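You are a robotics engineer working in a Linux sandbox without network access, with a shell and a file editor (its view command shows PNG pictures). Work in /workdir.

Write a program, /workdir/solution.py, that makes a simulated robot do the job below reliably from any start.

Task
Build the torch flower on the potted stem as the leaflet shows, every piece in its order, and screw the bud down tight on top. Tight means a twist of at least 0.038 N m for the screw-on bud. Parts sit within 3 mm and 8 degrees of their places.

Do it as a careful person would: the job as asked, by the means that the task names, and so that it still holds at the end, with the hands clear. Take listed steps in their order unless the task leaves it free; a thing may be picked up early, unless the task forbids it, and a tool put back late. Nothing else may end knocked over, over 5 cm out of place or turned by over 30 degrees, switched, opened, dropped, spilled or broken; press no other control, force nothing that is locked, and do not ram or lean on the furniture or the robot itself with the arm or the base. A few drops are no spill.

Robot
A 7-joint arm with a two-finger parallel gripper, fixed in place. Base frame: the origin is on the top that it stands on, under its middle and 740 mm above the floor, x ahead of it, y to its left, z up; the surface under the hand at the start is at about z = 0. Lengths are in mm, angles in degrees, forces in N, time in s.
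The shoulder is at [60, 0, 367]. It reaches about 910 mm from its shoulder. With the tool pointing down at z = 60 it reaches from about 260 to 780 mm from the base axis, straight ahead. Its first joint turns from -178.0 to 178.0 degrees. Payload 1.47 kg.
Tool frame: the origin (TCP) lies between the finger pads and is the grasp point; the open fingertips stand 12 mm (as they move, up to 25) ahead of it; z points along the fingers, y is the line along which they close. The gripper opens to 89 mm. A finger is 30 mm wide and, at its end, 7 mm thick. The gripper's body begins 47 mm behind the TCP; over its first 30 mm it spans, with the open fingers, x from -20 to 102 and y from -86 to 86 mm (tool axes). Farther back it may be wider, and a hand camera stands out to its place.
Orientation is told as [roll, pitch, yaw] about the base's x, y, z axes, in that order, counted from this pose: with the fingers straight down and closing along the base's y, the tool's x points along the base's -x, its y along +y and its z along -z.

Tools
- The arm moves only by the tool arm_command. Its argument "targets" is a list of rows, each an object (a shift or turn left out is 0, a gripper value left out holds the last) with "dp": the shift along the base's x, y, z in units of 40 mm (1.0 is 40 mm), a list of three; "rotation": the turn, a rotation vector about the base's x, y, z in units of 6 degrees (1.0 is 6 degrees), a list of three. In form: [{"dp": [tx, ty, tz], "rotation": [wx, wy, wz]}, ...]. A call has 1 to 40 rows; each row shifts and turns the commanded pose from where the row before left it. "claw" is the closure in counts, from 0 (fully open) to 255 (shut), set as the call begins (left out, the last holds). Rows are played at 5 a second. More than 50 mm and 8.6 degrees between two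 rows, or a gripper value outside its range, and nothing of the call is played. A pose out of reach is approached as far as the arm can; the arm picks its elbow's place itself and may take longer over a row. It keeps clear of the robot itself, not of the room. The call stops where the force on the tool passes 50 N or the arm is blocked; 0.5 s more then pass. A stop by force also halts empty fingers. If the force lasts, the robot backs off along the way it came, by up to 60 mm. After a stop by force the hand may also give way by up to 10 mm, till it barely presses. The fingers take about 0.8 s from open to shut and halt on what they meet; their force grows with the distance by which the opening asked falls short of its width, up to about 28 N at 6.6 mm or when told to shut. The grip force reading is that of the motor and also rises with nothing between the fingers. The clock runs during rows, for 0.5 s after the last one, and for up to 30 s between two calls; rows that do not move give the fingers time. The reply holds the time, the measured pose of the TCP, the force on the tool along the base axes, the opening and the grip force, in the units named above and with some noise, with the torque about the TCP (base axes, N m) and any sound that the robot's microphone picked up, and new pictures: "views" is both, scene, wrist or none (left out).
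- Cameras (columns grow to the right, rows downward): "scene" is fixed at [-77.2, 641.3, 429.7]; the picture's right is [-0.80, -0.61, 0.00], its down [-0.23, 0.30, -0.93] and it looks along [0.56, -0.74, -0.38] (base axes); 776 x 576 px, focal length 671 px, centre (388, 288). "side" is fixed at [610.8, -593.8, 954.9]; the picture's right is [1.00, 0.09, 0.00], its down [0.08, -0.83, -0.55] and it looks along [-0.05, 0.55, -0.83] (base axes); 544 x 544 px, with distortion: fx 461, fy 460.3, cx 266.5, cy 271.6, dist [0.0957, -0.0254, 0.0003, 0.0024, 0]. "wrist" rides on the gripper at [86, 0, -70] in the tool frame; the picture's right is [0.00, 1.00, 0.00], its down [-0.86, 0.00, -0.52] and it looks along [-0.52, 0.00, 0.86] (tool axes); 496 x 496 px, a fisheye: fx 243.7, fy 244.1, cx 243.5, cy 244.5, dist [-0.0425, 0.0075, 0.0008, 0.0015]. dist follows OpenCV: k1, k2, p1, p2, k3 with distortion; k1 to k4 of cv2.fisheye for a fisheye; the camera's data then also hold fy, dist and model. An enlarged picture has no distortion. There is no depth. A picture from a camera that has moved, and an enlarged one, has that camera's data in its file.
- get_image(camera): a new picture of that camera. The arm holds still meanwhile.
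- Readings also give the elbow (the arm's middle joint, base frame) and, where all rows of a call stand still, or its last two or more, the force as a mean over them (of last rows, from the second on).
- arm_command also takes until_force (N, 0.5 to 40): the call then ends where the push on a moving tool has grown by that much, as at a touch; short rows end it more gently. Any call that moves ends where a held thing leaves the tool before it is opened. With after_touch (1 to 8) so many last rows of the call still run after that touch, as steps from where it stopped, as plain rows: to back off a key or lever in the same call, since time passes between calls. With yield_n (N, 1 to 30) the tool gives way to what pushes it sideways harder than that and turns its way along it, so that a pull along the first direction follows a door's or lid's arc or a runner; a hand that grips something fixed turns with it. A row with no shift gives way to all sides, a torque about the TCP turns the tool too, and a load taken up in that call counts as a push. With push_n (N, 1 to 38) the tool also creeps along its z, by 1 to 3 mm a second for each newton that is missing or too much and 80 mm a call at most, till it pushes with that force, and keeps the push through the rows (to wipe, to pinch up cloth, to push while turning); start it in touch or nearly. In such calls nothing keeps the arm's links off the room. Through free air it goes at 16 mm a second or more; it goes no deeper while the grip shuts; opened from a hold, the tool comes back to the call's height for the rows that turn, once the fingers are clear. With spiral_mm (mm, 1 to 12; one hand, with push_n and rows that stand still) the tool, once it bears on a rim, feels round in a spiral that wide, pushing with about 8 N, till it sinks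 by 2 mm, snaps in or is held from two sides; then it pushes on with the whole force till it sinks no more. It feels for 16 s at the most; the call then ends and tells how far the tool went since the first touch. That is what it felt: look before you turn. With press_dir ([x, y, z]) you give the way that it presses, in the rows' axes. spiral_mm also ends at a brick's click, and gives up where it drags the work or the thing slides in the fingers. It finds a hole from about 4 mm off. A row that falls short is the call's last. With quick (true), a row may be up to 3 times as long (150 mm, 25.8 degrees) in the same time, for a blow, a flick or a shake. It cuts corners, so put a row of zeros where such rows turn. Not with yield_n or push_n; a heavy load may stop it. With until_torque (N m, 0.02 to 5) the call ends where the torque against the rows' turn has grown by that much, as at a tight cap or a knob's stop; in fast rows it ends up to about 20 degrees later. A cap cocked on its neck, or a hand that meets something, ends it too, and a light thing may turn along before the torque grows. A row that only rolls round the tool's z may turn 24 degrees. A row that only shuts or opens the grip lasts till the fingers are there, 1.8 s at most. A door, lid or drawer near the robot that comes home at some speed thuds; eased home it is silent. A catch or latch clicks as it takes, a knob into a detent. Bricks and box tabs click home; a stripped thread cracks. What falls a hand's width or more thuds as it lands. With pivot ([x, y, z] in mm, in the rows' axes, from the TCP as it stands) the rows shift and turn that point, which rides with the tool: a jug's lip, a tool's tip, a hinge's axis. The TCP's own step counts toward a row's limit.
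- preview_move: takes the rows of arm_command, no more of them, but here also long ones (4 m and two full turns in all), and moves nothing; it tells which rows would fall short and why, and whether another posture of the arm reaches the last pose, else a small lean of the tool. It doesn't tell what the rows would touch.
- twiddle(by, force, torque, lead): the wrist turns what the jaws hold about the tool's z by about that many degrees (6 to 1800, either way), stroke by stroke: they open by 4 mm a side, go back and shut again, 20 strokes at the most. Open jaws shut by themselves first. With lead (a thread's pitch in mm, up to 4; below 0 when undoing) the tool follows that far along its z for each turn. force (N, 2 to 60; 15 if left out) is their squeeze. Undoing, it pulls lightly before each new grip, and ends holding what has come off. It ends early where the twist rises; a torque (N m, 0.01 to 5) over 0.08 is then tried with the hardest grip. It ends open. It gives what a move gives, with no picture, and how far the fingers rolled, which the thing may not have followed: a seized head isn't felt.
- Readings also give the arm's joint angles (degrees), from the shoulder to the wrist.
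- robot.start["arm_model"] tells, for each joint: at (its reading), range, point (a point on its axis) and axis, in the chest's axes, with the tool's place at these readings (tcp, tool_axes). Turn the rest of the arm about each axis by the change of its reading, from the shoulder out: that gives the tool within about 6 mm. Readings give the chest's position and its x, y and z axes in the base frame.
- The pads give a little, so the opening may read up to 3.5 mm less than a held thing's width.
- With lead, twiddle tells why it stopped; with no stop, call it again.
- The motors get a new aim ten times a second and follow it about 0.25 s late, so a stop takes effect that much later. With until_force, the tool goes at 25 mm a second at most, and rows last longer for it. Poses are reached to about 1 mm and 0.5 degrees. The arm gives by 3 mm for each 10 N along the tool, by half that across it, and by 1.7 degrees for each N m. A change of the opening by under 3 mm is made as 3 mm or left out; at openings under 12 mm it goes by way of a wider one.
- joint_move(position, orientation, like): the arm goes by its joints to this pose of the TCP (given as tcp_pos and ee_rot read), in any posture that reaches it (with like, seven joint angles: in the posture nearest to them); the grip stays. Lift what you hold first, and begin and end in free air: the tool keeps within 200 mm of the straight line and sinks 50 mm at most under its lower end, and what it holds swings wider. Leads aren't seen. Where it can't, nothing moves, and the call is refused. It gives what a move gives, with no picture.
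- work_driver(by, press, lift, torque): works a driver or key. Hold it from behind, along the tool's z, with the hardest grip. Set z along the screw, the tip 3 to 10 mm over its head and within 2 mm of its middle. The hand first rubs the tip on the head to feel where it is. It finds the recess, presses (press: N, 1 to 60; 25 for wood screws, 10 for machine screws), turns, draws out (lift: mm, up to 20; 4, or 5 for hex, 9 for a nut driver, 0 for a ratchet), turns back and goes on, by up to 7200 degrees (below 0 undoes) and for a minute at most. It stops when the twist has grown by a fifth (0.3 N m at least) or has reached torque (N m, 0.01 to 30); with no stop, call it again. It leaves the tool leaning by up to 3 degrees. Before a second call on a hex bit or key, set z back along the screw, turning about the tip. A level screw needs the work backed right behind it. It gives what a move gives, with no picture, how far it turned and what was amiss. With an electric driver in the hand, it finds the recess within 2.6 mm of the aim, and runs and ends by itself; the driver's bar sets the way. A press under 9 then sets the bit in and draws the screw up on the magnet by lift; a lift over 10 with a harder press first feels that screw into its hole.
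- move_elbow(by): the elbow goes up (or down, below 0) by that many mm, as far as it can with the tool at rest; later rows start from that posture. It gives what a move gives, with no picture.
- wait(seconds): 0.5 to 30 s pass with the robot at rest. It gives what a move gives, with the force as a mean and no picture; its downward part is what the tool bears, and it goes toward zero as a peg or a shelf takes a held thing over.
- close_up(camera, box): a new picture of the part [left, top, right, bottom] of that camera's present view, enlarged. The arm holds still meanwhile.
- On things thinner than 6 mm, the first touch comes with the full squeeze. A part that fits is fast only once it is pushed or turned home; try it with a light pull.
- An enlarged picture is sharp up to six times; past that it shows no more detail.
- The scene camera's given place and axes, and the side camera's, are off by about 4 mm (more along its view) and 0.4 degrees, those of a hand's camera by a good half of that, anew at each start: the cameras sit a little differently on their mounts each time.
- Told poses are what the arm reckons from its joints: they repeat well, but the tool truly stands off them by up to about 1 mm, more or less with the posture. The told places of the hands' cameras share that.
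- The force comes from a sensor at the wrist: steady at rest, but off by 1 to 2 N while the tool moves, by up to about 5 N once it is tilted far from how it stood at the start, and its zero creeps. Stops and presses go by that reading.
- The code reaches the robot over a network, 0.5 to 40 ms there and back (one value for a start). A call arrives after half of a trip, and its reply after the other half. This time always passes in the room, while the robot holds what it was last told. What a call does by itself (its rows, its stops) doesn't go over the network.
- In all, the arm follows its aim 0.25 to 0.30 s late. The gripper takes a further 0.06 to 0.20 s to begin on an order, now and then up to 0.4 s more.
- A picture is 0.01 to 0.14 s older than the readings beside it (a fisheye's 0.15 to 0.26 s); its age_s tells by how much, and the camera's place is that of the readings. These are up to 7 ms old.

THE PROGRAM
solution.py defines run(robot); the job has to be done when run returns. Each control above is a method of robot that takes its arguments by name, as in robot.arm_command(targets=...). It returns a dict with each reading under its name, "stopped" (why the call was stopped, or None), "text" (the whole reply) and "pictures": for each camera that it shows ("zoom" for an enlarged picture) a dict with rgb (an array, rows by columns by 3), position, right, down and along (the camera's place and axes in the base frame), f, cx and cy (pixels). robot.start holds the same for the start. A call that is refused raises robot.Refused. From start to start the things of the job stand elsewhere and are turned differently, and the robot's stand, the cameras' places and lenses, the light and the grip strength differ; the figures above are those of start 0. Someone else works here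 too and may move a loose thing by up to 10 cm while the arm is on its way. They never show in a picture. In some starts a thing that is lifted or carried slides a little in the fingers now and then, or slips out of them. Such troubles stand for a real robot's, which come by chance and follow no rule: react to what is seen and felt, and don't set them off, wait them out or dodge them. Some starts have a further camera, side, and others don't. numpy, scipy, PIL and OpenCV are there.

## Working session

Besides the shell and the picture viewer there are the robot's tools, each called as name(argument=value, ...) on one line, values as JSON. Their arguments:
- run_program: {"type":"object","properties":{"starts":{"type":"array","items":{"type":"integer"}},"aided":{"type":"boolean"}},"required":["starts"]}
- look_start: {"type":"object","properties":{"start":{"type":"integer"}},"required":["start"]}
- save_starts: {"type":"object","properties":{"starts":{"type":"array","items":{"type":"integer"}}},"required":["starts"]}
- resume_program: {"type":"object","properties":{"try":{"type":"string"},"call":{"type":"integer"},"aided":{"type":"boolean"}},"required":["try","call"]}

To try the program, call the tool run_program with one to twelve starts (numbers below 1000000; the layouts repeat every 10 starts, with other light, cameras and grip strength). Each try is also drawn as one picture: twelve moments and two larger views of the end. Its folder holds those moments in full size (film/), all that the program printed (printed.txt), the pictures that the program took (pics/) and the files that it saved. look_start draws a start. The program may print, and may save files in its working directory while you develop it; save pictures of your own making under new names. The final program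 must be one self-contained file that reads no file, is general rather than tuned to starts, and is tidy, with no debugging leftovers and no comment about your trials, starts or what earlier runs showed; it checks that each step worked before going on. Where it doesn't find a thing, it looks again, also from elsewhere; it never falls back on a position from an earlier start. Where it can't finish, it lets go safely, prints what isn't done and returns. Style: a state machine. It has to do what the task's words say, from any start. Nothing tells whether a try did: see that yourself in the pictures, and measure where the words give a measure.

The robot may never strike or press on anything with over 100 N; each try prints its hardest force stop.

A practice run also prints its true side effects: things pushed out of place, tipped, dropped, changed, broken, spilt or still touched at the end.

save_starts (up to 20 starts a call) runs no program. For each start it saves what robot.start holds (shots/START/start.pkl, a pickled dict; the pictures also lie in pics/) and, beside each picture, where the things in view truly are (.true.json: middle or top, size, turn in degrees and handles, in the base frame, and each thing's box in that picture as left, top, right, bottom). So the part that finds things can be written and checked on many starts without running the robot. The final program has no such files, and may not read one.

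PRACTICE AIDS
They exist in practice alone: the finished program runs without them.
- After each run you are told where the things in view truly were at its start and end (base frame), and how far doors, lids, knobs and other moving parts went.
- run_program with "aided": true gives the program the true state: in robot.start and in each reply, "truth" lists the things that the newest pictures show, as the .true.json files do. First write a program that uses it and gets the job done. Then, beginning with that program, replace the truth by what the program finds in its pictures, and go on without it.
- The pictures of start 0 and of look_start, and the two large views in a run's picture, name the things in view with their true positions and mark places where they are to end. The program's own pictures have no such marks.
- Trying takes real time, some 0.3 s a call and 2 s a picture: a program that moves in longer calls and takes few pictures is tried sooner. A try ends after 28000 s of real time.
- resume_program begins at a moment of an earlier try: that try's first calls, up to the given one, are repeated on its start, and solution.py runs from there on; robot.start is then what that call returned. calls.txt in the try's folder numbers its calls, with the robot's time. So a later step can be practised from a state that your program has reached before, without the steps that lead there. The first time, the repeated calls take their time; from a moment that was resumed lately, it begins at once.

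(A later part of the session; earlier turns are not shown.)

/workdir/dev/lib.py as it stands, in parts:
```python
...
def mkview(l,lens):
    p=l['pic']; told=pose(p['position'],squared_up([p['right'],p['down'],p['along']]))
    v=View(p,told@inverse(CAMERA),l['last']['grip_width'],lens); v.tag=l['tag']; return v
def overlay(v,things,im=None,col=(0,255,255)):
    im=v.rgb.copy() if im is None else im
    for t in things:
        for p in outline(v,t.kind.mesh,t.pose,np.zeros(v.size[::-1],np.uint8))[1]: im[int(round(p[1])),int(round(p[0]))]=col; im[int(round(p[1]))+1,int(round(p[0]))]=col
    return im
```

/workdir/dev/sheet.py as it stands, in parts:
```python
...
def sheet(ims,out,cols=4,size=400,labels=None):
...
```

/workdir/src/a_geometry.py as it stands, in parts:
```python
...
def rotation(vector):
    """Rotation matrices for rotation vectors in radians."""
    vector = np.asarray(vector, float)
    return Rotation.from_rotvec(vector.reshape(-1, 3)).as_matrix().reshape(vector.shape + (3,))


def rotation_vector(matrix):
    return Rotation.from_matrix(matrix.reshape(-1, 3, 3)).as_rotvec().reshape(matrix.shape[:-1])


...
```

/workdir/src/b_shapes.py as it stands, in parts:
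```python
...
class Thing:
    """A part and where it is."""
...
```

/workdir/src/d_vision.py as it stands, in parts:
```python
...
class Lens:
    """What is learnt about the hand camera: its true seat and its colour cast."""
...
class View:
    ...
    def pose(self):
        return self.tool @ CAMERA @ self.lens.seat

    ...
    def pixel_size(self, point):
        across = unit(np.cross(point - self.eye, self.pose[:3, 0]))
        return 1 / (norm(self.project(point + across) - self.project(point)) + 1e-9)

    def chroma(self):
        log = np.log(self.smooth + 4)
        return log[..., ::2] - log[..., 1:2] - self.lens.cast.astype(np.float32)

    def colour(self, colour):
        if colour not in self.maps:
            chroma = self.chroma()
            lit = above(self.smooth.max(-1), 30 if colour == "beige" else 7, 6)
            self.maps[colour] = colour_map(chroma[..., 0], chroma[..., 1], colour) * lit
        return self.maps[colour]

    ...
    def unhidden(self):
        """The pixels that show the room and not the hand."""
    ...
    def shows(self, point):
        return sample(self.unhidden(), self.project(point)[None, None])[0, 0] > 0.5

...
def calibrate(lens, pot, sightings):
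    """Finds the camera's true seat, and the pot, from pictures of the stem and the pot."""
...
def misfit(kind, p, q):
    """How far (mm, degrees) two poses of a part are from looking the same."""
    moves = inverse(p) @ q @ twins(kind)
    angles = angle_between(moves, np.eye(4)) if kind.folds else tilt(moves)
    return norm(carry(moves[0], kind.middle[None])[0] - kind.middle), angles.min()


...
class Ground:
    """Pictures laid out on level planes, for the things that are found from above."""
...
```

```bash
cd /workdir; cat dev/lib.py dev/t10.py dev/base.py dev/e7.py dev/mk.sh
```

```text
import glob,pickle,sys,time,json
for f in sorted(glob.glob('/workdir/src/[a-z]_*.py')): exec(compile(open(f).read(),f,'exec'))
sys.path.insert(0,'/workdir/dev'); from sheet import sheet
np.set_printoptions(precision=2, suppress=True, linewidth=170)
def mkview(l,lens):
    p=l['pic']; told=pose(p['position'],squared_up([p['right'],p['down'],p['along']]))
    v=View(p,told@inverse(CAMERA),l['last']['grip_width'],lens); v.tag=l['tag']; return v
def overlay(v,things,im=None,col=(0,255,255)):
    im=v.rgb.copy() if im is None else im
    for t in things:
        for p in outline(v,t.kind.mesh,t.pose,np.zeros(v.size[::-1],np.uint8))[1]: im[int(round(p[1])),int(round(p[0]))]=col; im[int(round(p[1]))+1,int(round(p[0]))]=col
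    return im
exec(open('/workdir/dev/lib.py').read())
ims=[]
for s in map(int,sys.argv[1:]):
    D=pickle.load(open(f'runs/009_start{s}/log.pkl','rb')); lens=Lens(); V=[mkview(l,lens) for l in D['log']]
    S=[v for v in V if v.tag=='survey']; T=[v for v in V if v.tag=='tile']
    c=np.concatenate([v.chroma()[(v.colour('wood')*v.unhidden())>.5] for v in S]); lens.cast=np.median(c,0)-WOOD
    for v in S: v.maps.clear()
    t0=time.time(); G=Ground(S); pot=G.pot(); tp=[t for t in D['known'] if 'pot' in t['name']][0]['centre']
    f=Fit(POT,pot,[v for v in T if v.shows(pot[:3,3])],5,(.01,.01,.01,10,10,.01))
    pot2,q=calibrate(lens,f.pose,[(STEM if v.tag=='tip' else POT,v) for v in V if v.tag in('tip','pot')])
    print(s,'pot',pot[:2,3]-tp[:2],f.pose[:2,3]-tp[:2],round(f.match,2),pot2[:2,3]-tp[:2],round(q,2),lens.seat[:3,3],'t',round(time.time()-t0,1)); t0=time.time()
    B=G.boards(); print('  boards',[(b[0][:2,3].round().tolist(),round(float(heading(b[0]))),(b[1]*2).tolist()) for b in B],[(t['centre'][:2],t['yaw']) for t in D['known'] if 'board' in t['name']],round(time.time()-t0,1))
    H=G.furniture(); ims.append(np.dstack([np.minimum(H*1.5,255)]*3).astype(np.uint8)[::-1,::-1].copy())
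    things=[Thing(POT,pot2),Thing(STEM,pot2)]; out=[]
    for k in sorted([k for k,_ in LEAFLET],key=lambda k:-k.extent):
        t0=time.time(); f=find_part(k,T,things)
        if f is None: out.append(f'{k.name} MISSING'); continue
        things.append(f); t=min([t for t in D['known'] if t['name']==k.name],key=lambda t:norm(t['centre']-f.middle))
        ti=tilt(f.pose); et=min(abs(ti-t['tilt']),abs(180-ti-t['tilt'])) if k.two_way else abs(ti-t['tilt']); e=norm(t['centre']-f.middle)
        out.append(f"{k.name[:8]} {f.match:.2f}"+(f" e{e:.0f}/{et:.0f}" if e>4.5 or et>3 else '')+(f' {time.time()-t0:.0f}s' if time.time()-t0>2.5 else ''))
    print('  ','; '.join(out),flush=True)
    pickle.dump((G.furniture(),B,[(t.kind.name,t.pose) for t in things]),open(f'dev/scene{s}.pkl','wb'))
sheet(ims,'v/a.png',5,300)
import math, pickle, time
import numpy as np, cv2
from scipy.spatial.transform import Rotation as Rot
np.set_printoptions(precision=2, suppress=True, linewidth=160)
R0 = np.diag([-1.0, 1.0, -1.0])
UP = np.array([0, 0, 1.0])
def unit(v):
    v = np.asarray(v, float); return v / np.linalg.norm(v)
def rotv(v): return cv2.Rodrigues(np.asarray(v, float))[0]
def logr(R): return Rot.from_matrix(R).as_rotvec()
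def rpy2R(e): return Rot.from_euler('xyz', e, degrees=True).as_matrix() @ R0
def R2rpy(R): return Rot.from_matrix(R @ R0).as_euler('xyz', degrees=True)
def toolR(yaw, lean=0.0):
    """yaw: heading of the tool's -x; lean>0 fingers point along heading (camera low)"""
    return rotv([0,0,math.radians(yaw)]) @ rotv([0,-math.radians(lean),0]) @ R0
CAM_P = np.array([86., 0, -70]); 
_a = math.asin(0.5177)
CAM_R = np.array([[0,1,0],[-math.cos(_a),0,-math.sin(_a)],[-math.sin(_a),0,math.cos(_a)]]).T
class Arm:
    def __init__(s, start):
        m = start['arm_model']; c = np.array(start['chest position'])
        s.q0 = np.radians(m['at']); s.lim = np.radians(m['range'])
        s.pt = np.array(m['point']) + c; s.ax = np.array([unit(a) for a in m['axis']])
        s.p0 = np.array(m['tcp']) + c
        u,_,vt = np.linalg.svd(np.array(m['tool_axes']).T); s.R0 = u@vt
    def fk(s, q):
        R = np.eye(3); t = np.zeros(3); P=[]; A=[]
        for i in range(7):
            p = R@s.pt[i]+t; a = R@s.ax[i]; P.append(p); A.append(a)
            Q = rotv(a*(q[i]-s.q0[i])); R = Q@R; t = Q@(t-p)+p
        return R@s.p0+t, R@s.R0, np.array(P), np.array(A)
    def ik(s, p, R, q, pref=None, n=60):
        q = np.array(q,float)
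        for it in range(n):
            pp,RR,P,A = s.fk(q)
            e = np.r_[(p-pp)/300, logr(R@RR.T)]
            J = np.vstack([np.cross(A,pp-P).T/300, A.T])
            Ji = J.T@np.linalg.inv(J@J.T+1e-3*np.eye(6))
            d = Ji@e
            if pref is not None and it<n-15: d += (np.eye(7)-Ji@J)@(0.3*(pref-q)*np.array([0,0,1,0,.1,0,0]))
            d *= min(1, 0.5/max(abs(d).max(),1e-9))
            q = np.clip(q+d, s.lim[:,0]+.03, s.lim[:,1]-.03)
            if abs(d).max()<1e-4: break
        pp,RR,P,A = s.fk(q)
        return q, np.linalg.norm(p-pp), np.degrees(np.linalg.norm(logr(R@RR.T)))
    def solve(s,p,R):
        az = math.atan2(p[1],p[0]-60); out=[]
        for j5,j6 in ((0,1),(0,-.5),(2,1),(-2,1)):
            for j7 in (-2,0,2):
                q,e,a = s.ik(p,R,[az,.2,0,1.9,j5,j6,j7],np.zeros(7))
                if e<1 and a<.3: out.append((abs(q[2])+.5*abs(q[4])+.2*abs(q[6]),q))
        return min(out,key=lambda x:x[0])[1] if out else None
class Cam:
    def __init__(s, d):
        s.p = np.array(d['position'],float)
        u,_,vt = np.linalg.svd(np.array([d['right'],d['down'],d['along']]).T); s.R = u@vt
        s.f = np.array([d['f'], d.get('fy',d['f'])]); s.c = np.array([d['cx'],d['cy']])
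        s.model = d.get('model'); s.dist = np.array(d.get('dist',[0,0,0,0,0]),float)
        s.rgb = d.get('rgb')
    def proj(s, X):
        X = (np.asarray(X,float)-s.p)@s.R
        if s.model=='fisheye':
            r = np.hypot(X[...,0],X[...,1])+1e-9; t = np.arctan2(r,X[...,2]); k=s.dist; t2=t*t
            u = X[...,:2]*(t*(1+t2*(k[0]+t2*(k[1]+t2*(k[2]+t2*k[3]))))/r)[...,None]
        else:
            u = X[...,:2]/X[...,2:]
            if s.model:
                k1,k2,p1,p2,k3=s.dist; x,y=u[...,0],u[...,1]; r2=x*x+y*y; g=1+r2*(k1+r2*(k2+r2*k3))
                u=np.stack([x*g+2*p1*x*y+p2*(r2+2*x*x), y*g+p1*(r2+2*y*y)+2*p2*x*y],-1)
        return u*s.f+s.c
    def ray(s, uv):
        u=(np.asarray(uv,float)-s.c)/s.f
        if s.model=='fisheye':
            r=np.linalg.norm(u,axis=-1)+1e-9; t=r.copy(); k=s.dist
            for _ in range(8):
                t2=t*t; t=r/(1+t2*(k[0]+t2*(k[1]+t2*(k[2]+t2*k[3]))))
            d=np.concatenate([u*(np.sin(t)/r)[...,None],np.cos(t)[...,None]],-1)
        else:
            if s.model:
                u=cv2.undistortPoints(u.reshape(-1,1,2),np.eye(3),s.dist).reshape(u.shape)
            d=np.concatenate([u,np.ones(u.shape[:-1]+(1,))],-1); d/=np.linalg.norm(d,axis=-1,keepdims=True)
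        return d@s.R.T
    def onz(s,uv,z):
        d=s.ray(uv); return s.p+d*((z-s.p[2])/d[...,2:])
class Dev:
    def __init__(s, robot, start0=None):
        s.r=robot; s.last=robot.start; s.arm=Arm(robot.start) if 'arm_model' in robot.start else None
        s.wr=None
        if 'wrist' in robot.start.get('pictures',{}): s.wr=dict(robot.start['pictures']['wrist'])
        s.log=[]
    def up(s,r):
        if 'tcp_pos' in r: s.last=r
        return r
    @property
    def p(s): return np.array(s.last['tcp_pos'])
    @property
    def R(s): return rpy2R(s.last['ee_rot'])
    def jm(s,p,R):
        q=s.arm.solve(np.array(p,float),R)
        if q is None: print('no ik',p,R2rpy(R)); return None
        try:
            r=s.up(s.r.joint_move(position=list(map(float,p)),orientation=R2rpy(R).tolist(),like=np.degrees(q).tolist()))
        except s.r.Refused as e:
            print('refused',p,e); return None
        print('jm',r['time'],np.array(p),s.p-p,np.degrees(logr(s.R@R.T)),r['joint angles'],np.degrees(q).round(),r['stopped'])
        return r
    def rows(s,p,R,step=40,ang=7):
        d=np.array(p,float)-s.p; w=np.degrees(logr(R@s.R.T))
        n=max(1,int(math.ceil(max(np.linalg.norm(d)/step,np.linalg.norm(w)/ang))))
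        return [{'dp':(d/n/40).tolist(),'rotation':(w/n/6).tolist()}]*n
    def mv(s,p,R=None,step=40,ang=7,hold=0,**k):
        R=s.R if R is None else R
        r=s.up(s.r.arm_command(targets=s.rows(p,R,step,ang)+[{}]*hold,**k))
        print('mv',r['time'],np.array(p),s.p-p,np.degrees(logr(s.R@R.T)),'F',r['force'],'w',r['grip_width'],r['stopped'],r.get('sound',''))
        return r
    def grip(s,c):
        r=s.up(s.r.arm_command(targets=[{}],claw=int(c))); print('grip',c,r['grip_width'],r['grasp_force'],r['force'],r['time']); return r
    def wcam(s):
        d=dict(s.wr); R=s.R@CAM_R
        d.update(position=s.p+s.R@CAM_P,right=R[:,0],down=R[:,1],along=R[:,2]); return Cam(d)
    def zoom(s,X,rad,cam='wrist',tag=''):
        c=s.wcam() if cam=='wrist' else Cam(s.fixed[cam])
        u=c.proj(X); h=max(c.f[0]*rad/np.linalg.norm(np.array(X)-c.p),20)
        H,W=c.rgb.shape[:2]; h=min(h,H/2-1); u=np.clip(u,h,[W-h,H-h])
        box=[int(u[0]-h),int(u[1]-h),int(u[0]+h),int(u[1]+h)]
        try: r=s.r.close_up(camera=cam,box=box)
        except s.r.Refused as e:
            print('refused',box,e); return None
        s.log.append(dict(tag=tag,pic=r['pictures']['zoom'],last={k:v for k,v in s.last.items() if k not in('pictures',)},truth=r.get('truth'),box=box))
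        return r
    def pic(s,cam='wrist',tag=''):
        r=s.r.get_image(camera=cam)
        s.log.append(dict(tag=tag,pic=r['pictures'][cam],last={k:v for k,v in s.last.items() if k not in('pictures',)},truth=r.get('truth')))
        return r
    def lookpose(s,X,dist,az,el):
        """camera at dist from X, looking along heading az, elevation el (90 = straight down)"""
        R=toolR(az, 90-el-math.degrees(_a))
        C=R@CAM_R
        return np.array(X,float)-C[:,2]*dist-R@CAM_P, R
    def save(s,name='log.pkl'): pickle.dump(s.log,open(name,'wb'))
def tipz(w): return 59.098+math.sqrt(55**2-(w/2-9)**2)+61-150
def claw(w): return int(round(np.clip(255-w/0.3486,0,255)))
def tr(r,name,near=None):
    T=[t for t in r['truth'] if t['name']==name]
    if near is not None: T.sort(key=lambda t:np.linalg.norm(np.array(t['centre'])[:2]-near[:2]))
    return T[0] if T else None
def show(r,names=None):
    for t in r['truth']:
        if names is None or t['name'] in names: print('   ',t['name'],t['centre'],t['yaw'],t['tilt'])
NAMES=['moss disc','ribbon bow','leaf pair','stem sleeve','calyx','large whorl','medium whorl','small whorl','wide petal cup','medium petal cup','narrow petal cup','screw-on bud','weighted stem pot']
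def run(robot):
    import builtins,io,contextlib
    d=Dev(robot); d.fixed=robot.start['pictures']; S=robot.start
    known={}
    def note(T):
        for t in T: known[(t['name'],tuple(np.round(np.array(t['centre'])/8).astype(int)))]=t
    note(S['truth'])
    with contextlib.redirect_stdout(io.StringIO()) as f:
        d.mv([d.p[0],d.p[1],316])
        for az in (100,60,20,-20,-60,-100):
            a=math.radians(az); P=[60+412*math.cos(a),412*math.sin(a),316]
            if d.jm(P,toolR(az+180,-31)) is None: continue
            d.up(robot.arm_command(targets=[{}]))
            note(d.pic(tag='survey')['truth']); c=d.wcam()
            pts=[np.array([*t['centre'][:2],20]) for t in known.values() if t['name'] in NAMES and np.linalg.norm(np.array(t['centre'][:2])-c.p[:2])<520]
            while pts:
                Q=np.array(pts); D=np.linalg.norm(Q[:,None]-Q,axis=-1)<110; i=D.sum(1).argmax()
                m=Q[D[i]]; ctr=(m.min(0)+m.max(0))/2; d.zoom(ctr,np.linalg.norm(m-ctr,axis=1).max()+75,tag='tile'); pts=list(Q[~D[i]])
        pot=np.array([t for t in known.values() if 'pot' in t['name']][0]['centre']); tip=np.array([pot[0],pot[1],237.])
        az=math.degrees(math.atan2(pot[1],pot[0]-60))
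        d.jm(tip+[0,0,80],toolR(az+180,-31)); d.jm(tip+[0,0,80],toolR(az+180-120))
        def step(dp=(0,0,0),w=(0,0,0),n=1,hold=1,**k):
            d.up(robot.arm_command(targets=[{'dp':(np.array(dp)/40/n).tolist(),'rotation':(np.array(w)/6/n).tolist()}]*n+[{}]*hold,**k))
        def look():
            d.zoom(tip-[0,0,6],14,tag='tip'); d.zoom([tip[0],tip[1],42],55,tag='pot')
        step([0,0,-40])
        for k in range(3):
            look()
            if k<2: step(w=[0,0,120],n=6)
        step(w=[0,0,-120],n=6)
        for dp in ([45,0,0],[-45,45,40]):
            step(dp,n=3); look()
    print('\n'.join(l for l in f.getvalue().split('\n') if l.startswith(('refused','no ik'))), len(d.log))
    pickle.dump(dict(log=d.log,start=S,known=list(known.values())),open('log.pkl','wb'))
#!/bin/bash
cat /workdir/dev/base.py "$@" > /workdir/solution.py
```

```bash
cd /workdir; sed -n 168,215p src/d_vision.py; cat dev/fit.py; cat dev/sheet.py
```

```text
    i = np.searchsorted(ends, marks)
    back = ((ends[i] - marks) / lengths[i])[:, None]
    first, second = mesh.vertices[mesh.edges[turning[i]].T]
    points = carry(where, first * back + second * (1 - back))
    at, normals = view.project(points), unit(runs[i][:, ::-1] * [1, -1])
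    inward = pixels[mesh.quads[mesh.neighbours[turning[i]]]].mean((1, 2)) - at
    normals *= -np.sign(np.sum(normals * inward, -1, keepdims=True))
    x, y = np.clip(np.round(at + 2.2 * normals), 0, view.size - 1).astype(int).T
    seen = ((at > 4) & (at < view.size - 5)).all(1) & (mask[y, x] == 0) & (blocked[y, x] == 0)
    seen &= ~view.behind_hand(points)
    return points[seen], at[seen], normals[seen]


def edge_planes(view, kind, where, reach, blocked):
    """Looks for the picture's edge within reach (mm) of each point of the outline.

    Returns rows of: the point, the direction in which its edge was sought, how far away it
    lies (mm), how plain it is (0 to 1) and the size of a pixel there.
    """
    points, at, normals = outline(view, kind.mesh, where, blocked)
    if len(points) < 5:
        return np.zeros((0, 9))
    pull = np.stack([np.sum((view.project(points + 0.1 * e) - at) * normals, -1) * 10
                     for e in np.eye(3)], -1)
    pixel = 1 / (norm(pull) + 1e-9)
    span = max(2, math.ceil(reach / np.median(pixel))) + 3
    steps = np.arange(-span, span + 1.0)
    lines = at[:, None] + normals[:, None] * steps[:, None]
    side = normals[:, None, ::-1] * [1.2, -1.2]
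    profile = sum(sample(view.smooth, lines + k * side) for k in (-1, 0, 1)) / 3
    slope = norm(profile[:, 2:] - profile[:, :-2])
    before, here, after = slope[:, :-2], slope[:, 1:-1], slope[:, 2:]
    colour = sample(view.colour(kind.colour), lines)
    inside, outside = colour[:, :-4], colour[:, 4:]
    plain = (here >= before) & (here > after)
    plain = plain * here / (here + 8) * (0.04 + 0.3 * inside + 0.66 * np.maximum(inside - outside, 0))
    best = np.arange(len(at)), (plain * np.exp(-(steps[2:-2] / (span - 2)) ** 2)).argmax(1)
    bulge = np.minimum(before[best] - 2 * here[best] + after[best], -1e-6)
    offset = steps[2:-2][best[1]] + np.clip((before[best] - after[best]) / (2 * bulge), -0.5, 0.5)
    return np.c_[points, unit(pull), offset * pixel, plain[best], pixel]


def robust_step(columns, rows, reach, known, spread):
    """The change of the unknowns that best closes the gaps, and that change's covariance."""
    gaps, noise = rows[:, 6], np.hypot(0.25, 0.7 * rows[:, 8])
    step = np.zeros(len(known))
    for _ in range(4):
        miss = (gaps - columns @ step) / np.maximum(0.35 * reach, noise)
from shapes0 import *; from sheet import sheet
import glob,os,sys,time
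from scipy import sparse
from scipy.sparse.linalg import spsolve
views=[];inst=[]
def add(run,L,truth):
    T=[]
    for t in truth:
        if t['name'] in SH or 'pot' in t['name']:
            if not any(u['name']==t['name'] and norm(np.subtract(u['centre'],t['centre']))<10 for u in T): T.append(t)
    I=[]
    for t in T:
        n=t['name']; c=np.array(t['centre'])
        if 'pot' in n: I.append(dict(name='pot',run=run,P=pose([c[0],c[1],0]),t=t,flat=True)); continue
        if n=='screw-on bud':
            ax=rotation(np.radians(t['yaw']-90)*UP)@rotation(np.radians(t['tilt'])*EY); I.append(dict(name=n,run=run,P=pose(c-ax[:,2]*28,ax),t=t,flat=False)); continue
        if t['tilt']>1: continue
        I.append(dict(name=n,run=run,P=pose([c[0],c[1],18 if t['foot_top_z'][0]>9 else 0],turn(UP,t['yaw'])[:3,:3]),t=t,flat=True))
    for i in I: i['views']=[]
    for l in L:
        p=l['pic']
        if p.get('model') or p['rgb'].shape[:2] not in((496,496),(576,776),(544,544)) or l['tag'] in('hand','') : continue
        v=View(p,l['last']); v.wrist=p['rgb'].shape[0]==496; v.cam=(run,p['rgb'].shape[0]); v.tag=l['tag']; used=False; v.img=None
        for i in I:
            for nm in ([i['name']] if i['name']!='pot' else ['pot','stem']):
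                if (nm=='stem')!=(l['tag']=='tip'): continue
                c=np.array(i['t']['centre'],float)
                if nm=='stem': c[2]=230
                if nm=='pot': c[2]=30
                u=v.project(c); z=(c-v.pose[:3,3])@v.pose[:3,2]
                if z>50 and (u>v.size*.12).all() and (u<v.size*.88).all() and z/v.f[0]<(.55 if l['tag']=='tile' else .4): i['views'].append((v,nm)); used=True
        if used: views.append(v)
    inst.extend(i for i in I if len(i['views'])>=2)
for r in ('007_start1','004_start9'):
    L=pickle.load(open(f'runs/{r}/log.pkl','rb')); s=pickle.load(open(f"shots/{r.split('start')[1]}/start.pkl",'rb'))
    import json; T=sum([json.load(open(f)) for f in glob.glob(f"shots/{r.split('start')[1]}/pics/*.true.json")],[]) if isinstance(json.load(open('shots/1/pics/000_scene.true.json')),list) else sum([json.load(open(f))['things'] for f in glob.glob(f"shots/{r.split('start')[1]}/pics/*.true.json")],[])
    add(r,L,T)
for r in sorted(glob.glob('runs/009*'))[:10:2]+['runs/009_start25','runs/009_start27']:
    D=pickle.load(open(r+'/log.pkl','rb')); add(r[5:],D['log'],D['known'])
for r in sorted(glob.glob('runs/010*/log.pkl')):
    D=pickle.load(open(r,'rb')); add(r[5:-8],D['log'],D['known'])
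print(len(views),len(inst),sum(len(i['views']) for i in inst))
def img(v): v.img=cv2.GaussianBlur(v.rgb.astype(np.float32),(0,0),.8)
PC={}
def pr(v,fam):
    if (id(v),fam) not in PC: PC[id(v),fam]=(prob(v,fam)*255).astype(np.uint8)
    return PC[id(v),fam].astype(np.float32)/255
par={n:SH[n][1].copy() for n in SH}; cam={v.cam:np.zeros(6) for v in views}; jit={id(v):np.zeros(3) for v in views}
if os.path.exists('dev/fit.pkl') and 'fresh' not in sys.argv: par.update({k:p for k,p in pickle.load(open('dev/fit.pkl','rb'))['par'].items() if len(p)==len(par[k])})
def setcams():
    for v in views: v.pose=shifted(v.told@nudged(np.eye(4),cam[v.cam]),jit[id(v)])
# phases
for n,(f,p0,cnt,fam) in SH.items():
    if not cnt: continue
    m=Mesh(f(par[n])); best=[]
    for ph in np.arange(0,360/cnt,90 if cnt<3 else 360/cnt/4):
        s=0
        for i in [i for i in inst if i['name']==n][:3]:
            V=carry(turn(UP,ph),m.V); c=(V.min(0)+V.max(0))/2*[1,1,0] if n!='ribbon bow' else np.array([0,2.,0]); P=i['P']@pose(-c)@turn(UP,ph)
            for v,_ in i['views'][:4]:
                if not v.wrist: continue
                img(v); mk=outline(v,m,P)[4]; q=pr(v,fam); s+=(mk*q).sum()/max(mk.sum(),1); v.img=None
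        best.append((s,ph,c))
    s,ph,c=max(best,key=lambda x:x[0]); print(n,'phase',ph,c)
    for i in inst:
        if i['name']==n: i['P']=i['P']@pose(-c)@turn(UP,ph)
for i in inst: i['P0']=i['P'].copy()
for it,reach in enumerate((6,5,4,3,3,2,2,1.5,1.5,1,1,1,.7,.7,.7)):
    t0=time.time(); setcams(); idx={};N=0
    def slot(k,n):
        global N; idx[k]=np.arange(N,N+n); N+=n
    for n in SH: slot(n,len(par[n]))
    for c in cam: slot(c,6)
    for i in inst: slot(id(i),6)
    for v in views: slot(id(v),3)
    ms={n:Mesh(SH[n][0](par[n])) for n in SH}
    dV={n:np.stack([(np.concatenate([t.reshape(-1,3) for t in SH[n][0](par[n]+.01*e)])-ms[n].V)/.01 for e in np.eye(len(par[n]))],-1) for n in SH}
    H=np.zeros((N,N)); g=np.zeros(N); st={n:[] for n in SH}
    for i in inst:
        for v,n in i['views']:
            img(v); px=norm(v.pose[:3,3]-i['P'][:3,3]-(n=='stem')*230*UP)/v.f[0]
            M=measure(v,ms[n],i['P'],max(reach*(1 if v.wrist or it>3 else 2),2.5*px),pr(v,SH[n][3]),skip=hand_hides); v.img=None
            if M is None: continue
            R=i['P'][:3,:3]; m=M['m']; D=dV[n][M['e'][:,0]]*(1-M['t'][...,None])+dV[n][M['e'][:,1]]*M['t'][...,None]
            C=v.pose[:3,:3]
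            J=np.hstack([np.einsum('ij,ijk->ik',m@R,D),np.cross(M['X']-i['P'][:3,3],m),m,-np.cross(M['X']-v.pose[:3,3],m)@C,-m@C,-m])
            k=np.concatenate([idx[n],idx[id(i)],idx[v.cam],idx[id(v)]]); sig=np.hypot(.25,.7*px)
            w=M['w']/sig**2/(1+(M['r']/max(reach*.4,sig))**2)/4
            H[np.ix_(k,k)]+=J.T@(J*w[:,None]); g[k]+=J.T@(w*M['r'])
            if px<.25: st[n]+=list(abs(M['r'][M['w']>.25]))
    def prior(k,val,sig):
        sig=np.broadcast_to(sig,val.shape); H[idx[k],idx[k]]+=1/sig**2; g[idx[k]]-=val/sig**2
    for n in SH:
        s=np.ones(len(par[n]))*1.0
        if len(s)==22: s[20]=.2; s[:3]=[.1,.3,.2]; s[3]=.2; s[9]=.6; s[15]=.6
        if n=='ribbon bow': s[:3]=[.03,.1,.03]; s[3:5]=.4; s[19:21]=.4; s[23:25]=.4
        prior(n,par[n]-SH[n][1],s); prior(n,0*s,.02 if it<2 else .3 if it>10 else 1)
    for c in cam: prior(c,cam[c],np.r_[[.005]*3,[2.5]*3] if c[1]==496 else np.r_[[.008]*3,[5]*3])
    for v in views: prior(id(v),jit[id(v)],.3)
    for i in inst:
        e=np.r_[rotation_vector(i['P'][:3,:3]@i['P0'][:3,:3].T),i['P'][:3,3]-i['P0'][:3,3]]
        prior(id(i),e,np.array([.001,.001,.02,2,2,.1]) if i['flat'] else np.array([.02,.02,.03,2,2,1]))
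    x=np.linalg.solve(H,g)
    for n in SH: par[n]+=x[idx[n]]
    for c in cam: cam[c]+=x[idx[c]]
    for v in views: jit[id(v)]+=x[idx[id(v)]]
    for i in inst: i['P']=nudged(i['P'],x[idx[id(i)]])
    if it%4==2: print(it,round(time.time()-t0),{n[:8]:(round(float(np.median(s)),2),round(float(np.percentile(s,90)),2)) for n,s in st.items() if s},flush=True)
setcams()
for n in SH: print(n,par[n].round(1).tolist())
for c in cam: print(c,np.degrees(cam[c][:3]),cam[c][3:])
pickle.dump(dict(par=par,cam=cam,inst=[{k:i[k] for k in('name','run','P','t')} for i in inst]),open('dev/fit.pkl','wb'))
ims=[];lab=[]
for n in SH:
    c=[(norm(v.pose[:3,3]-i['P'][:3,3])/v.f[0],k,v,i) for i in inst for k,(v,nm) in enumerate(i['views']) if nm==n]; c.sort(key=lambda x:x[:2])
    for _,_,v,i in c[:4:3]: ims.append(overlay(v,Mesh(SH[n][0](par[n])),i['P'])); lab.append(n)
sheet(ims[4:24],'v/a.png',5,400,lab[4:24])
import numpy as np, cv2, pickle
def sheet(ims,out,cols=4,size=400,labels=None):
    T=[]
    for i,im in enumerate(ims):
        s=size/max(im.shape[:2]); im=cv2.resize(im,None,fx=s,fy=s,interpolation=cv2.INTER_AREA if s<1 else cv2.INTER_CUBIC)
        t=np.zeros((size,size,3),np.uint8); t[:im.shape[0],:im.shape[1]]=im[:size,:size]
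        if labels: cv2.putText(t,str(labels[i]),(3,14),0,.5,(0,0,0),3); cv2.putText(t,str(labels[i]),(3,14),0,.5,(255,255,0),1)
        T.append(t)
    while len(T)%cols: T.append(np.zeros_like(T[0]))
    cv2.imwrite(out,np.vstack([np.hstack(T[i:i+cols]) for i in range(0,len(T),cols)])[...,::-1])
```

View /workdir/start0/pics/000_scene.png

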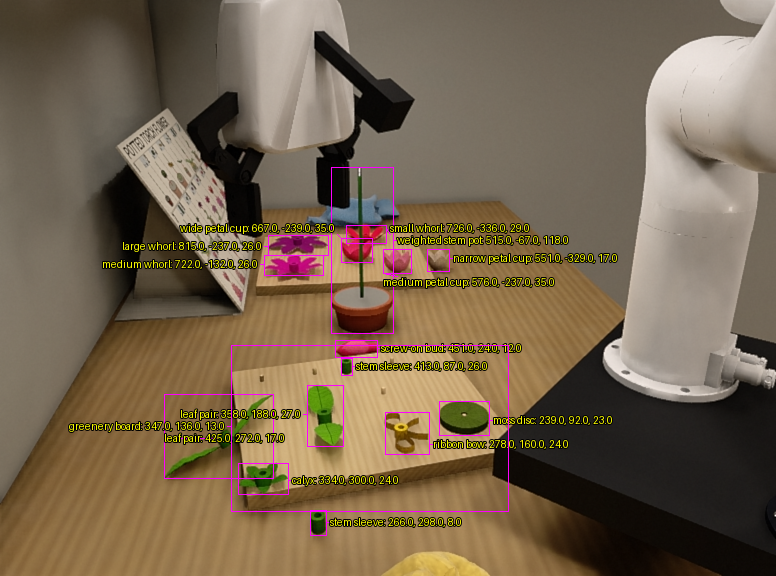

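View /workdir/v/a.png

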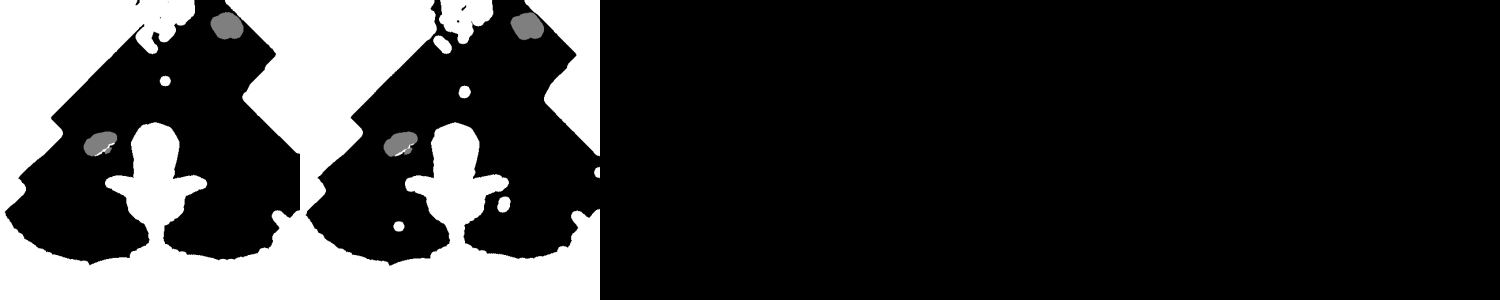

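```bash
cd /workdir; cat > dev/t11.py <<'EOF'
exec(open('/workdir/dev/lib.py').read())
F=pickle.load(open('dev/fit.pkl','rb'))
print({k:(np.degrees(v[:3]),v[3:]) for k,v in F['cam'].items() if k[1]==496})
s=int(sys.argv[1])
D=pickle.load(open(f'runs/009_start{s}/log.pkl','rb')); lens=Lens(); V=[mkview(l,lens) for l in D['log']]
S=[v for v in V if v.tag=='survey']; T=[v for v in V if v.tag=='tile']
c=np.concatenate([v.chroma()[(v.colour('wood')*v.unhidden())>.5] for v in S]); lens.cast=np.median(c,0)-WOOD
for v in S: v.maps.clear()
G=Ground(S); pot=G.pot()
f=Fit(POT,pot,[v for v in T if v.shows(pot[:3,3])],5,(.01,.01,.01,10,10,.01))
C=[(STEM if v.tag=='tip' else POT,v) for v in V if v.tag in('tip','pot')]
pot2,q=calibrate(lens,f.pose,C)
print(q,np.degrees(rotation_vector(lens.seat[:3,:3])),lens.seat[:3,3],pot2[:3,3],[i['P'][:3,3] for i in F['inst'] if i['name']=='pot' and i['run']==f'009_start{s}'])
sheet([overlay(v,[Thing(k,pot2)]) for k,v in C],'v/a.png',5,380)
EOF
python3 dev/t11.py 20
```

```text
{('007_start1', 496): (array([-0.09, -0.1 , -0.1 ]), array([ 0.94,  2.76, -2.54])), ('004_start9', 496): (array([0.19, 0.07, 0.04]), array([ 1.47, -0.32, -0.68])), ('009_start20', 496): (array([ 0.  , -0.17, -0.05]), array([ 0.63, -1.54, -1.23])), ('009_start22', 496): (array([ 0.16,  0.06, -0.  ]), array([-0.38, -0.46, -0.78])), ('009_start24', 496): (array([0.11, 0.34, 0.3 ]), array([1.53, 1.62, 0.17])), ('009_start26', 496): (array([-0.08, -0.2 , -0.1 ]), array([ 1.65, -1.53, -1.61])), ('009_start28', 496): (array([-0.23, -0.08, -0.39]), array([ 2.52, -0.97,  1.25])), ('009_start25', 496): (array([ 0.06,  0.06, -0.07]), array([ 0.23,  0.01, -2.48])), ('009_start27', 496): (array([ 0.06,  0.13, -0.08]), array([ 1.03, -1.26,  1.07]))}
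0.9837194740137758 [ 0.18 -0.07 -0.22] [ 0.32 -0.62 -0.51] [515.1  -67.37   0.  ] [array([515.  , -67.37,  -0.01])]
```

View /workdir/v/a.png

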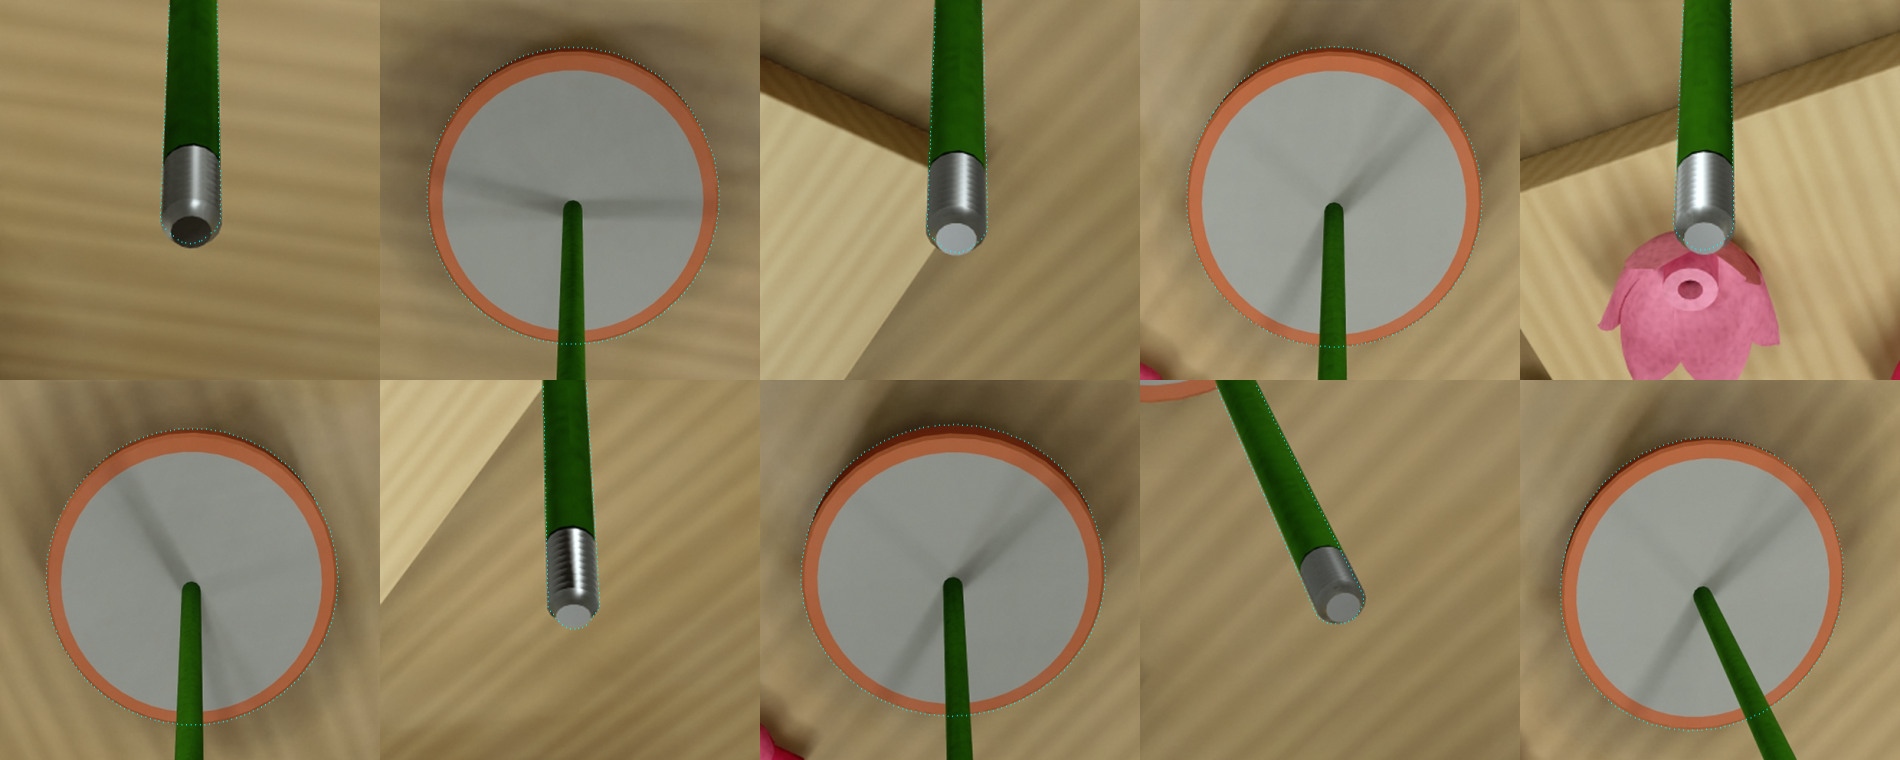

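```bash
cd /workdir; cat >> dev/t11.py <<'EOF'
K={k.name:k for k,_ in LEAFLET}
I=[Thing(K[i['name']],i['P']) for i in F['inst'] if i['name'] in K and i['run']==f'009_start{s}']
c=F['cam'][(f'009_start{s}',496)]
ims=[]
for seat in (lens.seat.copy(),pose(c[3:],rotation(c[:3]))):
    lens.seat=seat
    for v in V: v.maps.clear()
    for t in I:
        vs=sorted([v for v in T if v.shows(t.middle)],key=lambda v:v.pixel_size(t.middle))[:4]
        f=Fit(t.kind,t.pose,vs,3,others=[o for o in I if o is not t])
        print(t.kind.name,[round(v.pixel_size(t.middle),2) for v in vs],round(f.match,2),np.round(misfit(t.kind,t.pose,f.pose),1),[round(Fit(t.kind,t.pose,[v],3).match,2) for v in vs])
    ims+=[overlay(v,I) for v in T[2:6]]
sheet(ims,'v/a.png',4,496)
EOF
python3 dev/t11.py 20 | tail -n +3
```

```text
medium whorl [np.float64(0.34), np.float64(0.45), np.float64(0.55), np.float64(1.0)] 0.73 [0.7 0.8] [np.float64(0.99), np.float64(1.0), np.float64(0.99), np.float64(1.0)]
small whorl [np.float64(0.34), np.float64(0.47), np.float64(0.58), np.float64(0.64)] 0.78 [2.4 1. ] [np.float64(0.99), np.float64(0.99), np.float64(0.9), np.float64(0.99)]
screw-on bud [np.float64(0.51), np.float64(0.83)] 0.62 [ 2.4 10.1] [np.float64(0.6), np.float64(0.62)]
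medium whorl [np.float64(0.34), np.float64(0.45), np.float64(0.56), np.float64(1.0)] 1.0 [0.1 0. ] [np.float64(0.99), np.float64(1.0), np.float64(0.99), np.float64(1.0)]
small whorl [np.float64(0.34), np.float64(0.47), np.float64(0.58), np.float64(0.64)] 0.97 [0.8 0.4] [np.float64(0.99), np.float64(0.99), np.float64(0.91), np.float64(0.99)]
screw-on bud [np.float64(0.51), np.float64(0.83)] 0.62 [1.6 8.4] [np.float64(0.62), np.float64(0.61)]
```

View /workdir/v/a.png

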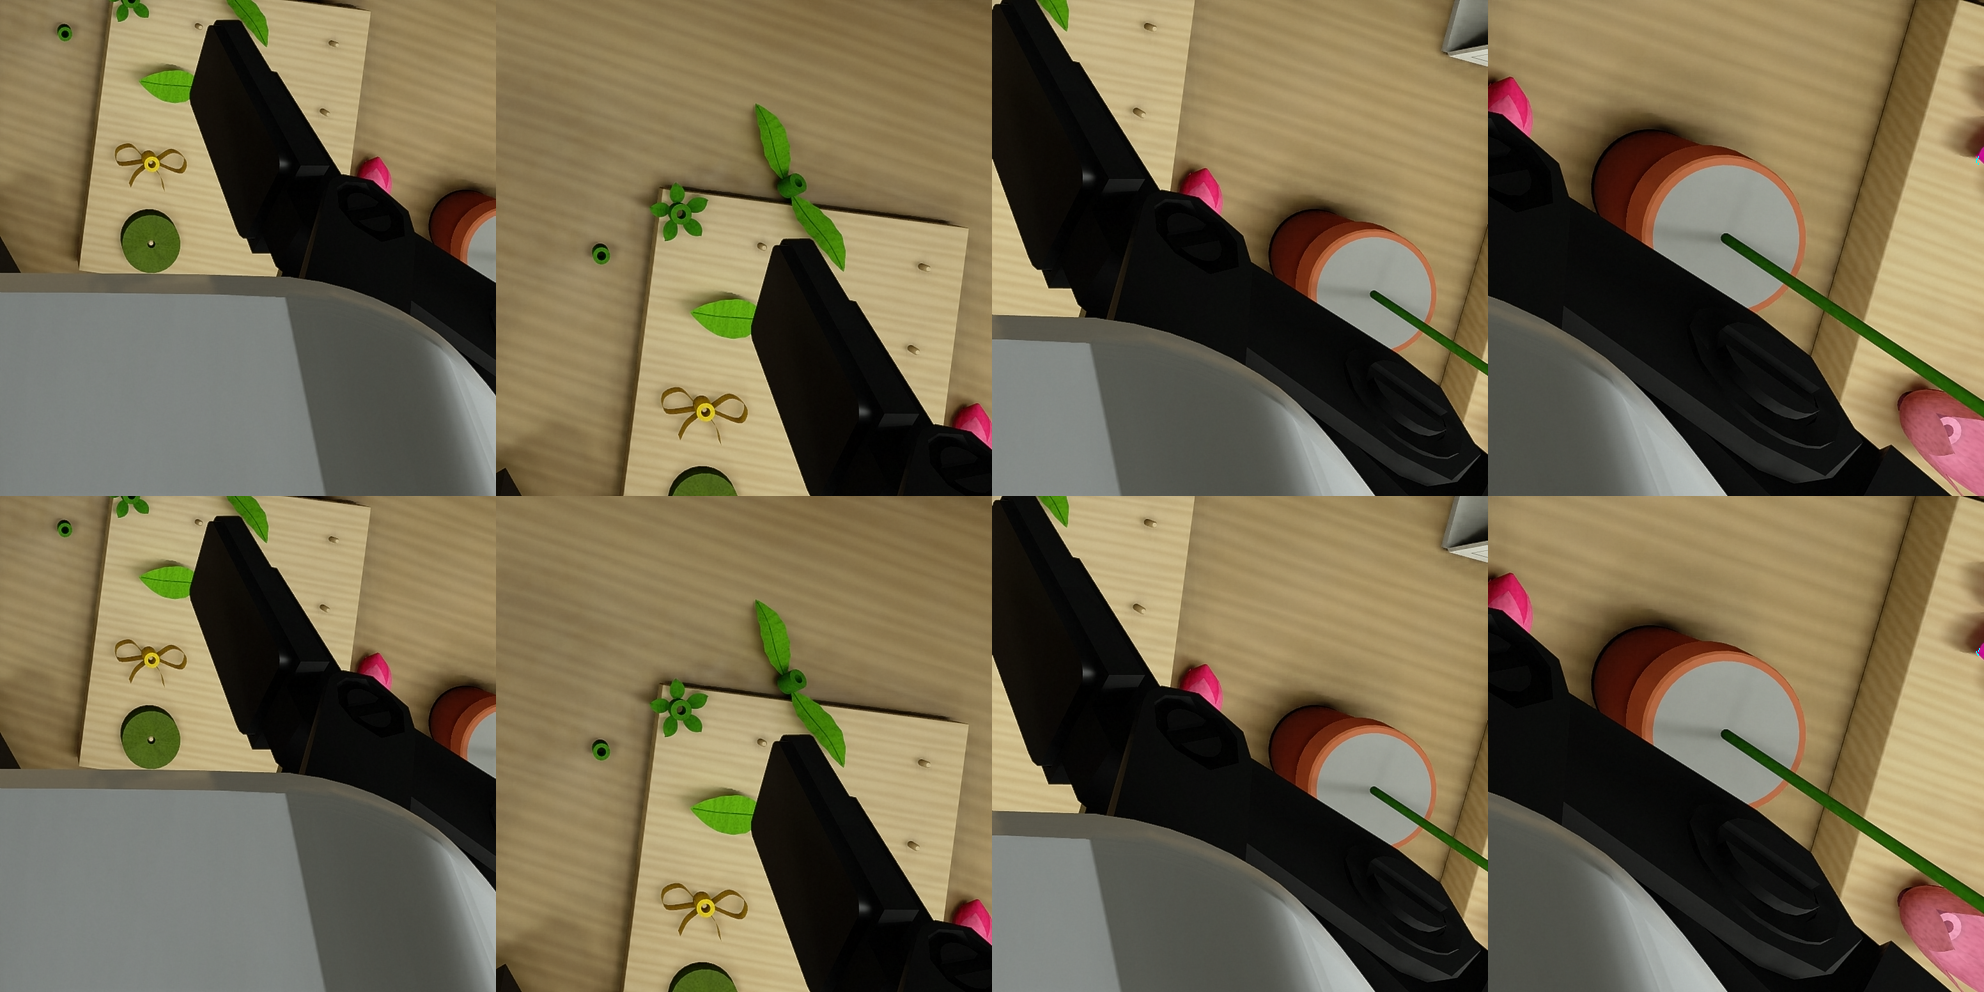

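```bash
cd /workdir; cat > dev/t11.py <<'EOF'
exec(open('/workdir/dev/lib.py').read())
F=pickle.load(open('dev/fit.pkl','rb'))
for s in map(int,sys.argv[1:]):
    D=pickle.load(open(f'runs/009_start{s}/log.pkl','rb')); lens=Lens(); V=[mkview(l,lens) for l in D['log']]
    S=[v for v in V if v.tag=='survey']; T=[v for v in V if v.tag=='tile']
    c=np.concatenate([v.chroma()[(v.colour('wood')*v.unhidden())>.5] for v in S]); lens.cast=np.median(c,0)-WOOD
    for v in S: v.maps.clear()
    G=Ground(S); pot=G.pot()
    PT=[v for v in T if v.shows(pot[:3,3]+[0,0,30])]
    f=Fit(POT,pot,PT,5,(.01,.01,.01,10,10,.01))
    C=[(STEM if v.tag=='tip' else POT,v) for v in V if v.tag in('tip','pot')]
    c=F['cam'][(f'009_start{s}',496)]; print(s,np.degrees(c[:3]),c[3:],len(PT))
    for CC in (C,C+[(POT,v) for v in PT],C[:6]+[(POT,v) for v in PT],[(POT,v) for v in PT]):
        lens.seat=np.eye(4); pot2,q=calibrate(lens,f.pose,CC)
        print('   ',round(q,2),np.degrees(rotation_vector(lens.seat[:3,:3])-c[:3]),lens.seat[:3,3]-c[3:],pot2[:3,3]-[i['P'][:3,3] for i in F['inst'] if i['name']=='pot' and i['run']==f'009_start{s}'][0])
EOF
python3 dev/t11.py 20 22 24 25 26 27 28
```

```text
20 [ 0.   -0.17 -0.05] [ 0.63 -1.54 -1.23] 4
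    0.98 [ 0.18  0.1  -0.17] [-0.31  0.94  0.72] [ 0.1  -0.    0.01]
    0.95 [ 0.04  0.   -0.01] [0.01 0.18 0.15] [0.06 0.03 0.01]
    0.99 [-0.02  0.    0.01] [-0.01 -0.16  0.06] [0.04 0.04 0.01]
    0.99 [ 0.01 -0.04 -0.  ] [0.34 0.73 0.47] [-0.7   0.23  0.01]
22 [ 0.16  0.06 -0.  ] [-0.38 -0.46 -0.78] 3
    0.99 [ 0.12  0.06 -0.08] [-0.16  0.6   0.72] [ 0.03 -0.07 -0.02]
    0.96 [ 0.09  0.01 -0.  ] [0.   0.48 0.38] [ 0.02 -0.05 -0.02]
    0.94 [-0.02 -0.    0.  ] [ 0.03 -0.11  0.11] [ 0.   -0.06 -0.02]
    0.82 [-0.1   0.06  0.03] [-0.14 -0.38  0.38] [ 0.09 -0.49 -0.02]
24 [0.11 0.34 0.3 ] [1.53 1.62 0.17] 5
    0.96 [ 0.07 -0.09  0.02] [0.36 0.33 0.47] [-0.05  0.04 -0.01]
    0.91 [ 0.01  0.   -0.05] [0.04 0.07 0.05] [ 0.    0.06 -0.01]
    0.87 [-0.01  0.01 -0.02] [ 0.01  0.04 -0.04] [ 0.01  0.11 -0.01]
    0.85 [-0.05 -0.04 -0.33] [-2.01 -0.39 -0.18] [-1.9   2.12 -0.01]
25 [ 0.06  0.06 -0.07] [ 0.23  0.01 -2.48] 2
    0.99 [-0.01  0.18 -0.18] [-0.64 -0.04 -0.11] [-0.01  0.04  0.03]
    0.99 [0.04 0.03 0.02] [-0.17  0.22  0.01] [-0.02  0.06  0.03]
    0.99 [0.04 0.04 0.05] [-0.27  0.22  0.24] [0.04 0.02 0.03]
    0.98 [-0.   -0.06  0.01] [ 0.56 -0.4  -0.21] [0.36 0.1  0.03]
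26 [-0.08 -0.2  -0.1 ] [ 1.65 -1.53 -1.61] 6
    nan [0.08 0.2  0.1 ] [-1.65  1.53  1.61] [ -53.52 -417.88    0.03]
    0.54 [0.07 0.03 0.13] [-1.63  3.02  0.33] [ -49.41 -420.75    0.03]
    0.54 [0.07 0.03 0.13] [-1.63  3.02  0.33] [ -49.41 -420.75    0.03]
    0.54 [0.07 0.03 0.13] [-1.63  3.02  0.33] [ -49.41 -420.75    0.03]
27 [ 0.06  0.13 -0.08] [ 1.03 -1.26  1.07] 5
    0.97 [ 0.09  0.07 -0.04] [-0.24  0.29  0.37] [ 0.12 -0.05 -0.04]
    0.96 [ 0.02  0.02 -0.  ] [-0.09  0.03  0.  ] [ 0.12 -0.06 -0.04]
    0.96 [-0.01  0.02  0.  ] [-0.06 -0.17  0.01] [ 0.12 -0.03 -0.04]
    0.98 [ 0.05 -0.04 -0.08] [-0.13  0.69  0.2 ] [-0.25  0.57 -0.04]
28 [-0.23 -0.08 -0.39] [ 2.52 -0.97  1.25] 4
    0.9 [-0.2   0.16 -0.12] [-0.6  -0.84 -1.16] [-0.3  -0.06  0.02]
    0.85 [-0.12  0.03  0.04] [-0.13 -0.53 -0.64] [-0.18 -0.04  0.02]
    0.88 [-0.04 -0.01  0.04] [ 0.04 -0.23 -0.05] [-0.05 -0.06  0.02]
    0.89 [0.19 0.03 0.05] [-0.03  1.51  0.13] [ 0.19 -0.39  0.02]
numpy/_core/fromnumeric.py:3860: RuntimeWarning: Mean of empty slice.
  return _methods._mean(a, axis=axis, dtype=dtype,
numpy/_core/_methods.py:144: RuntimeWarning: invalid value encountered in scalar divide
  ret = ret.dtype.type(ret / rcount)
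```

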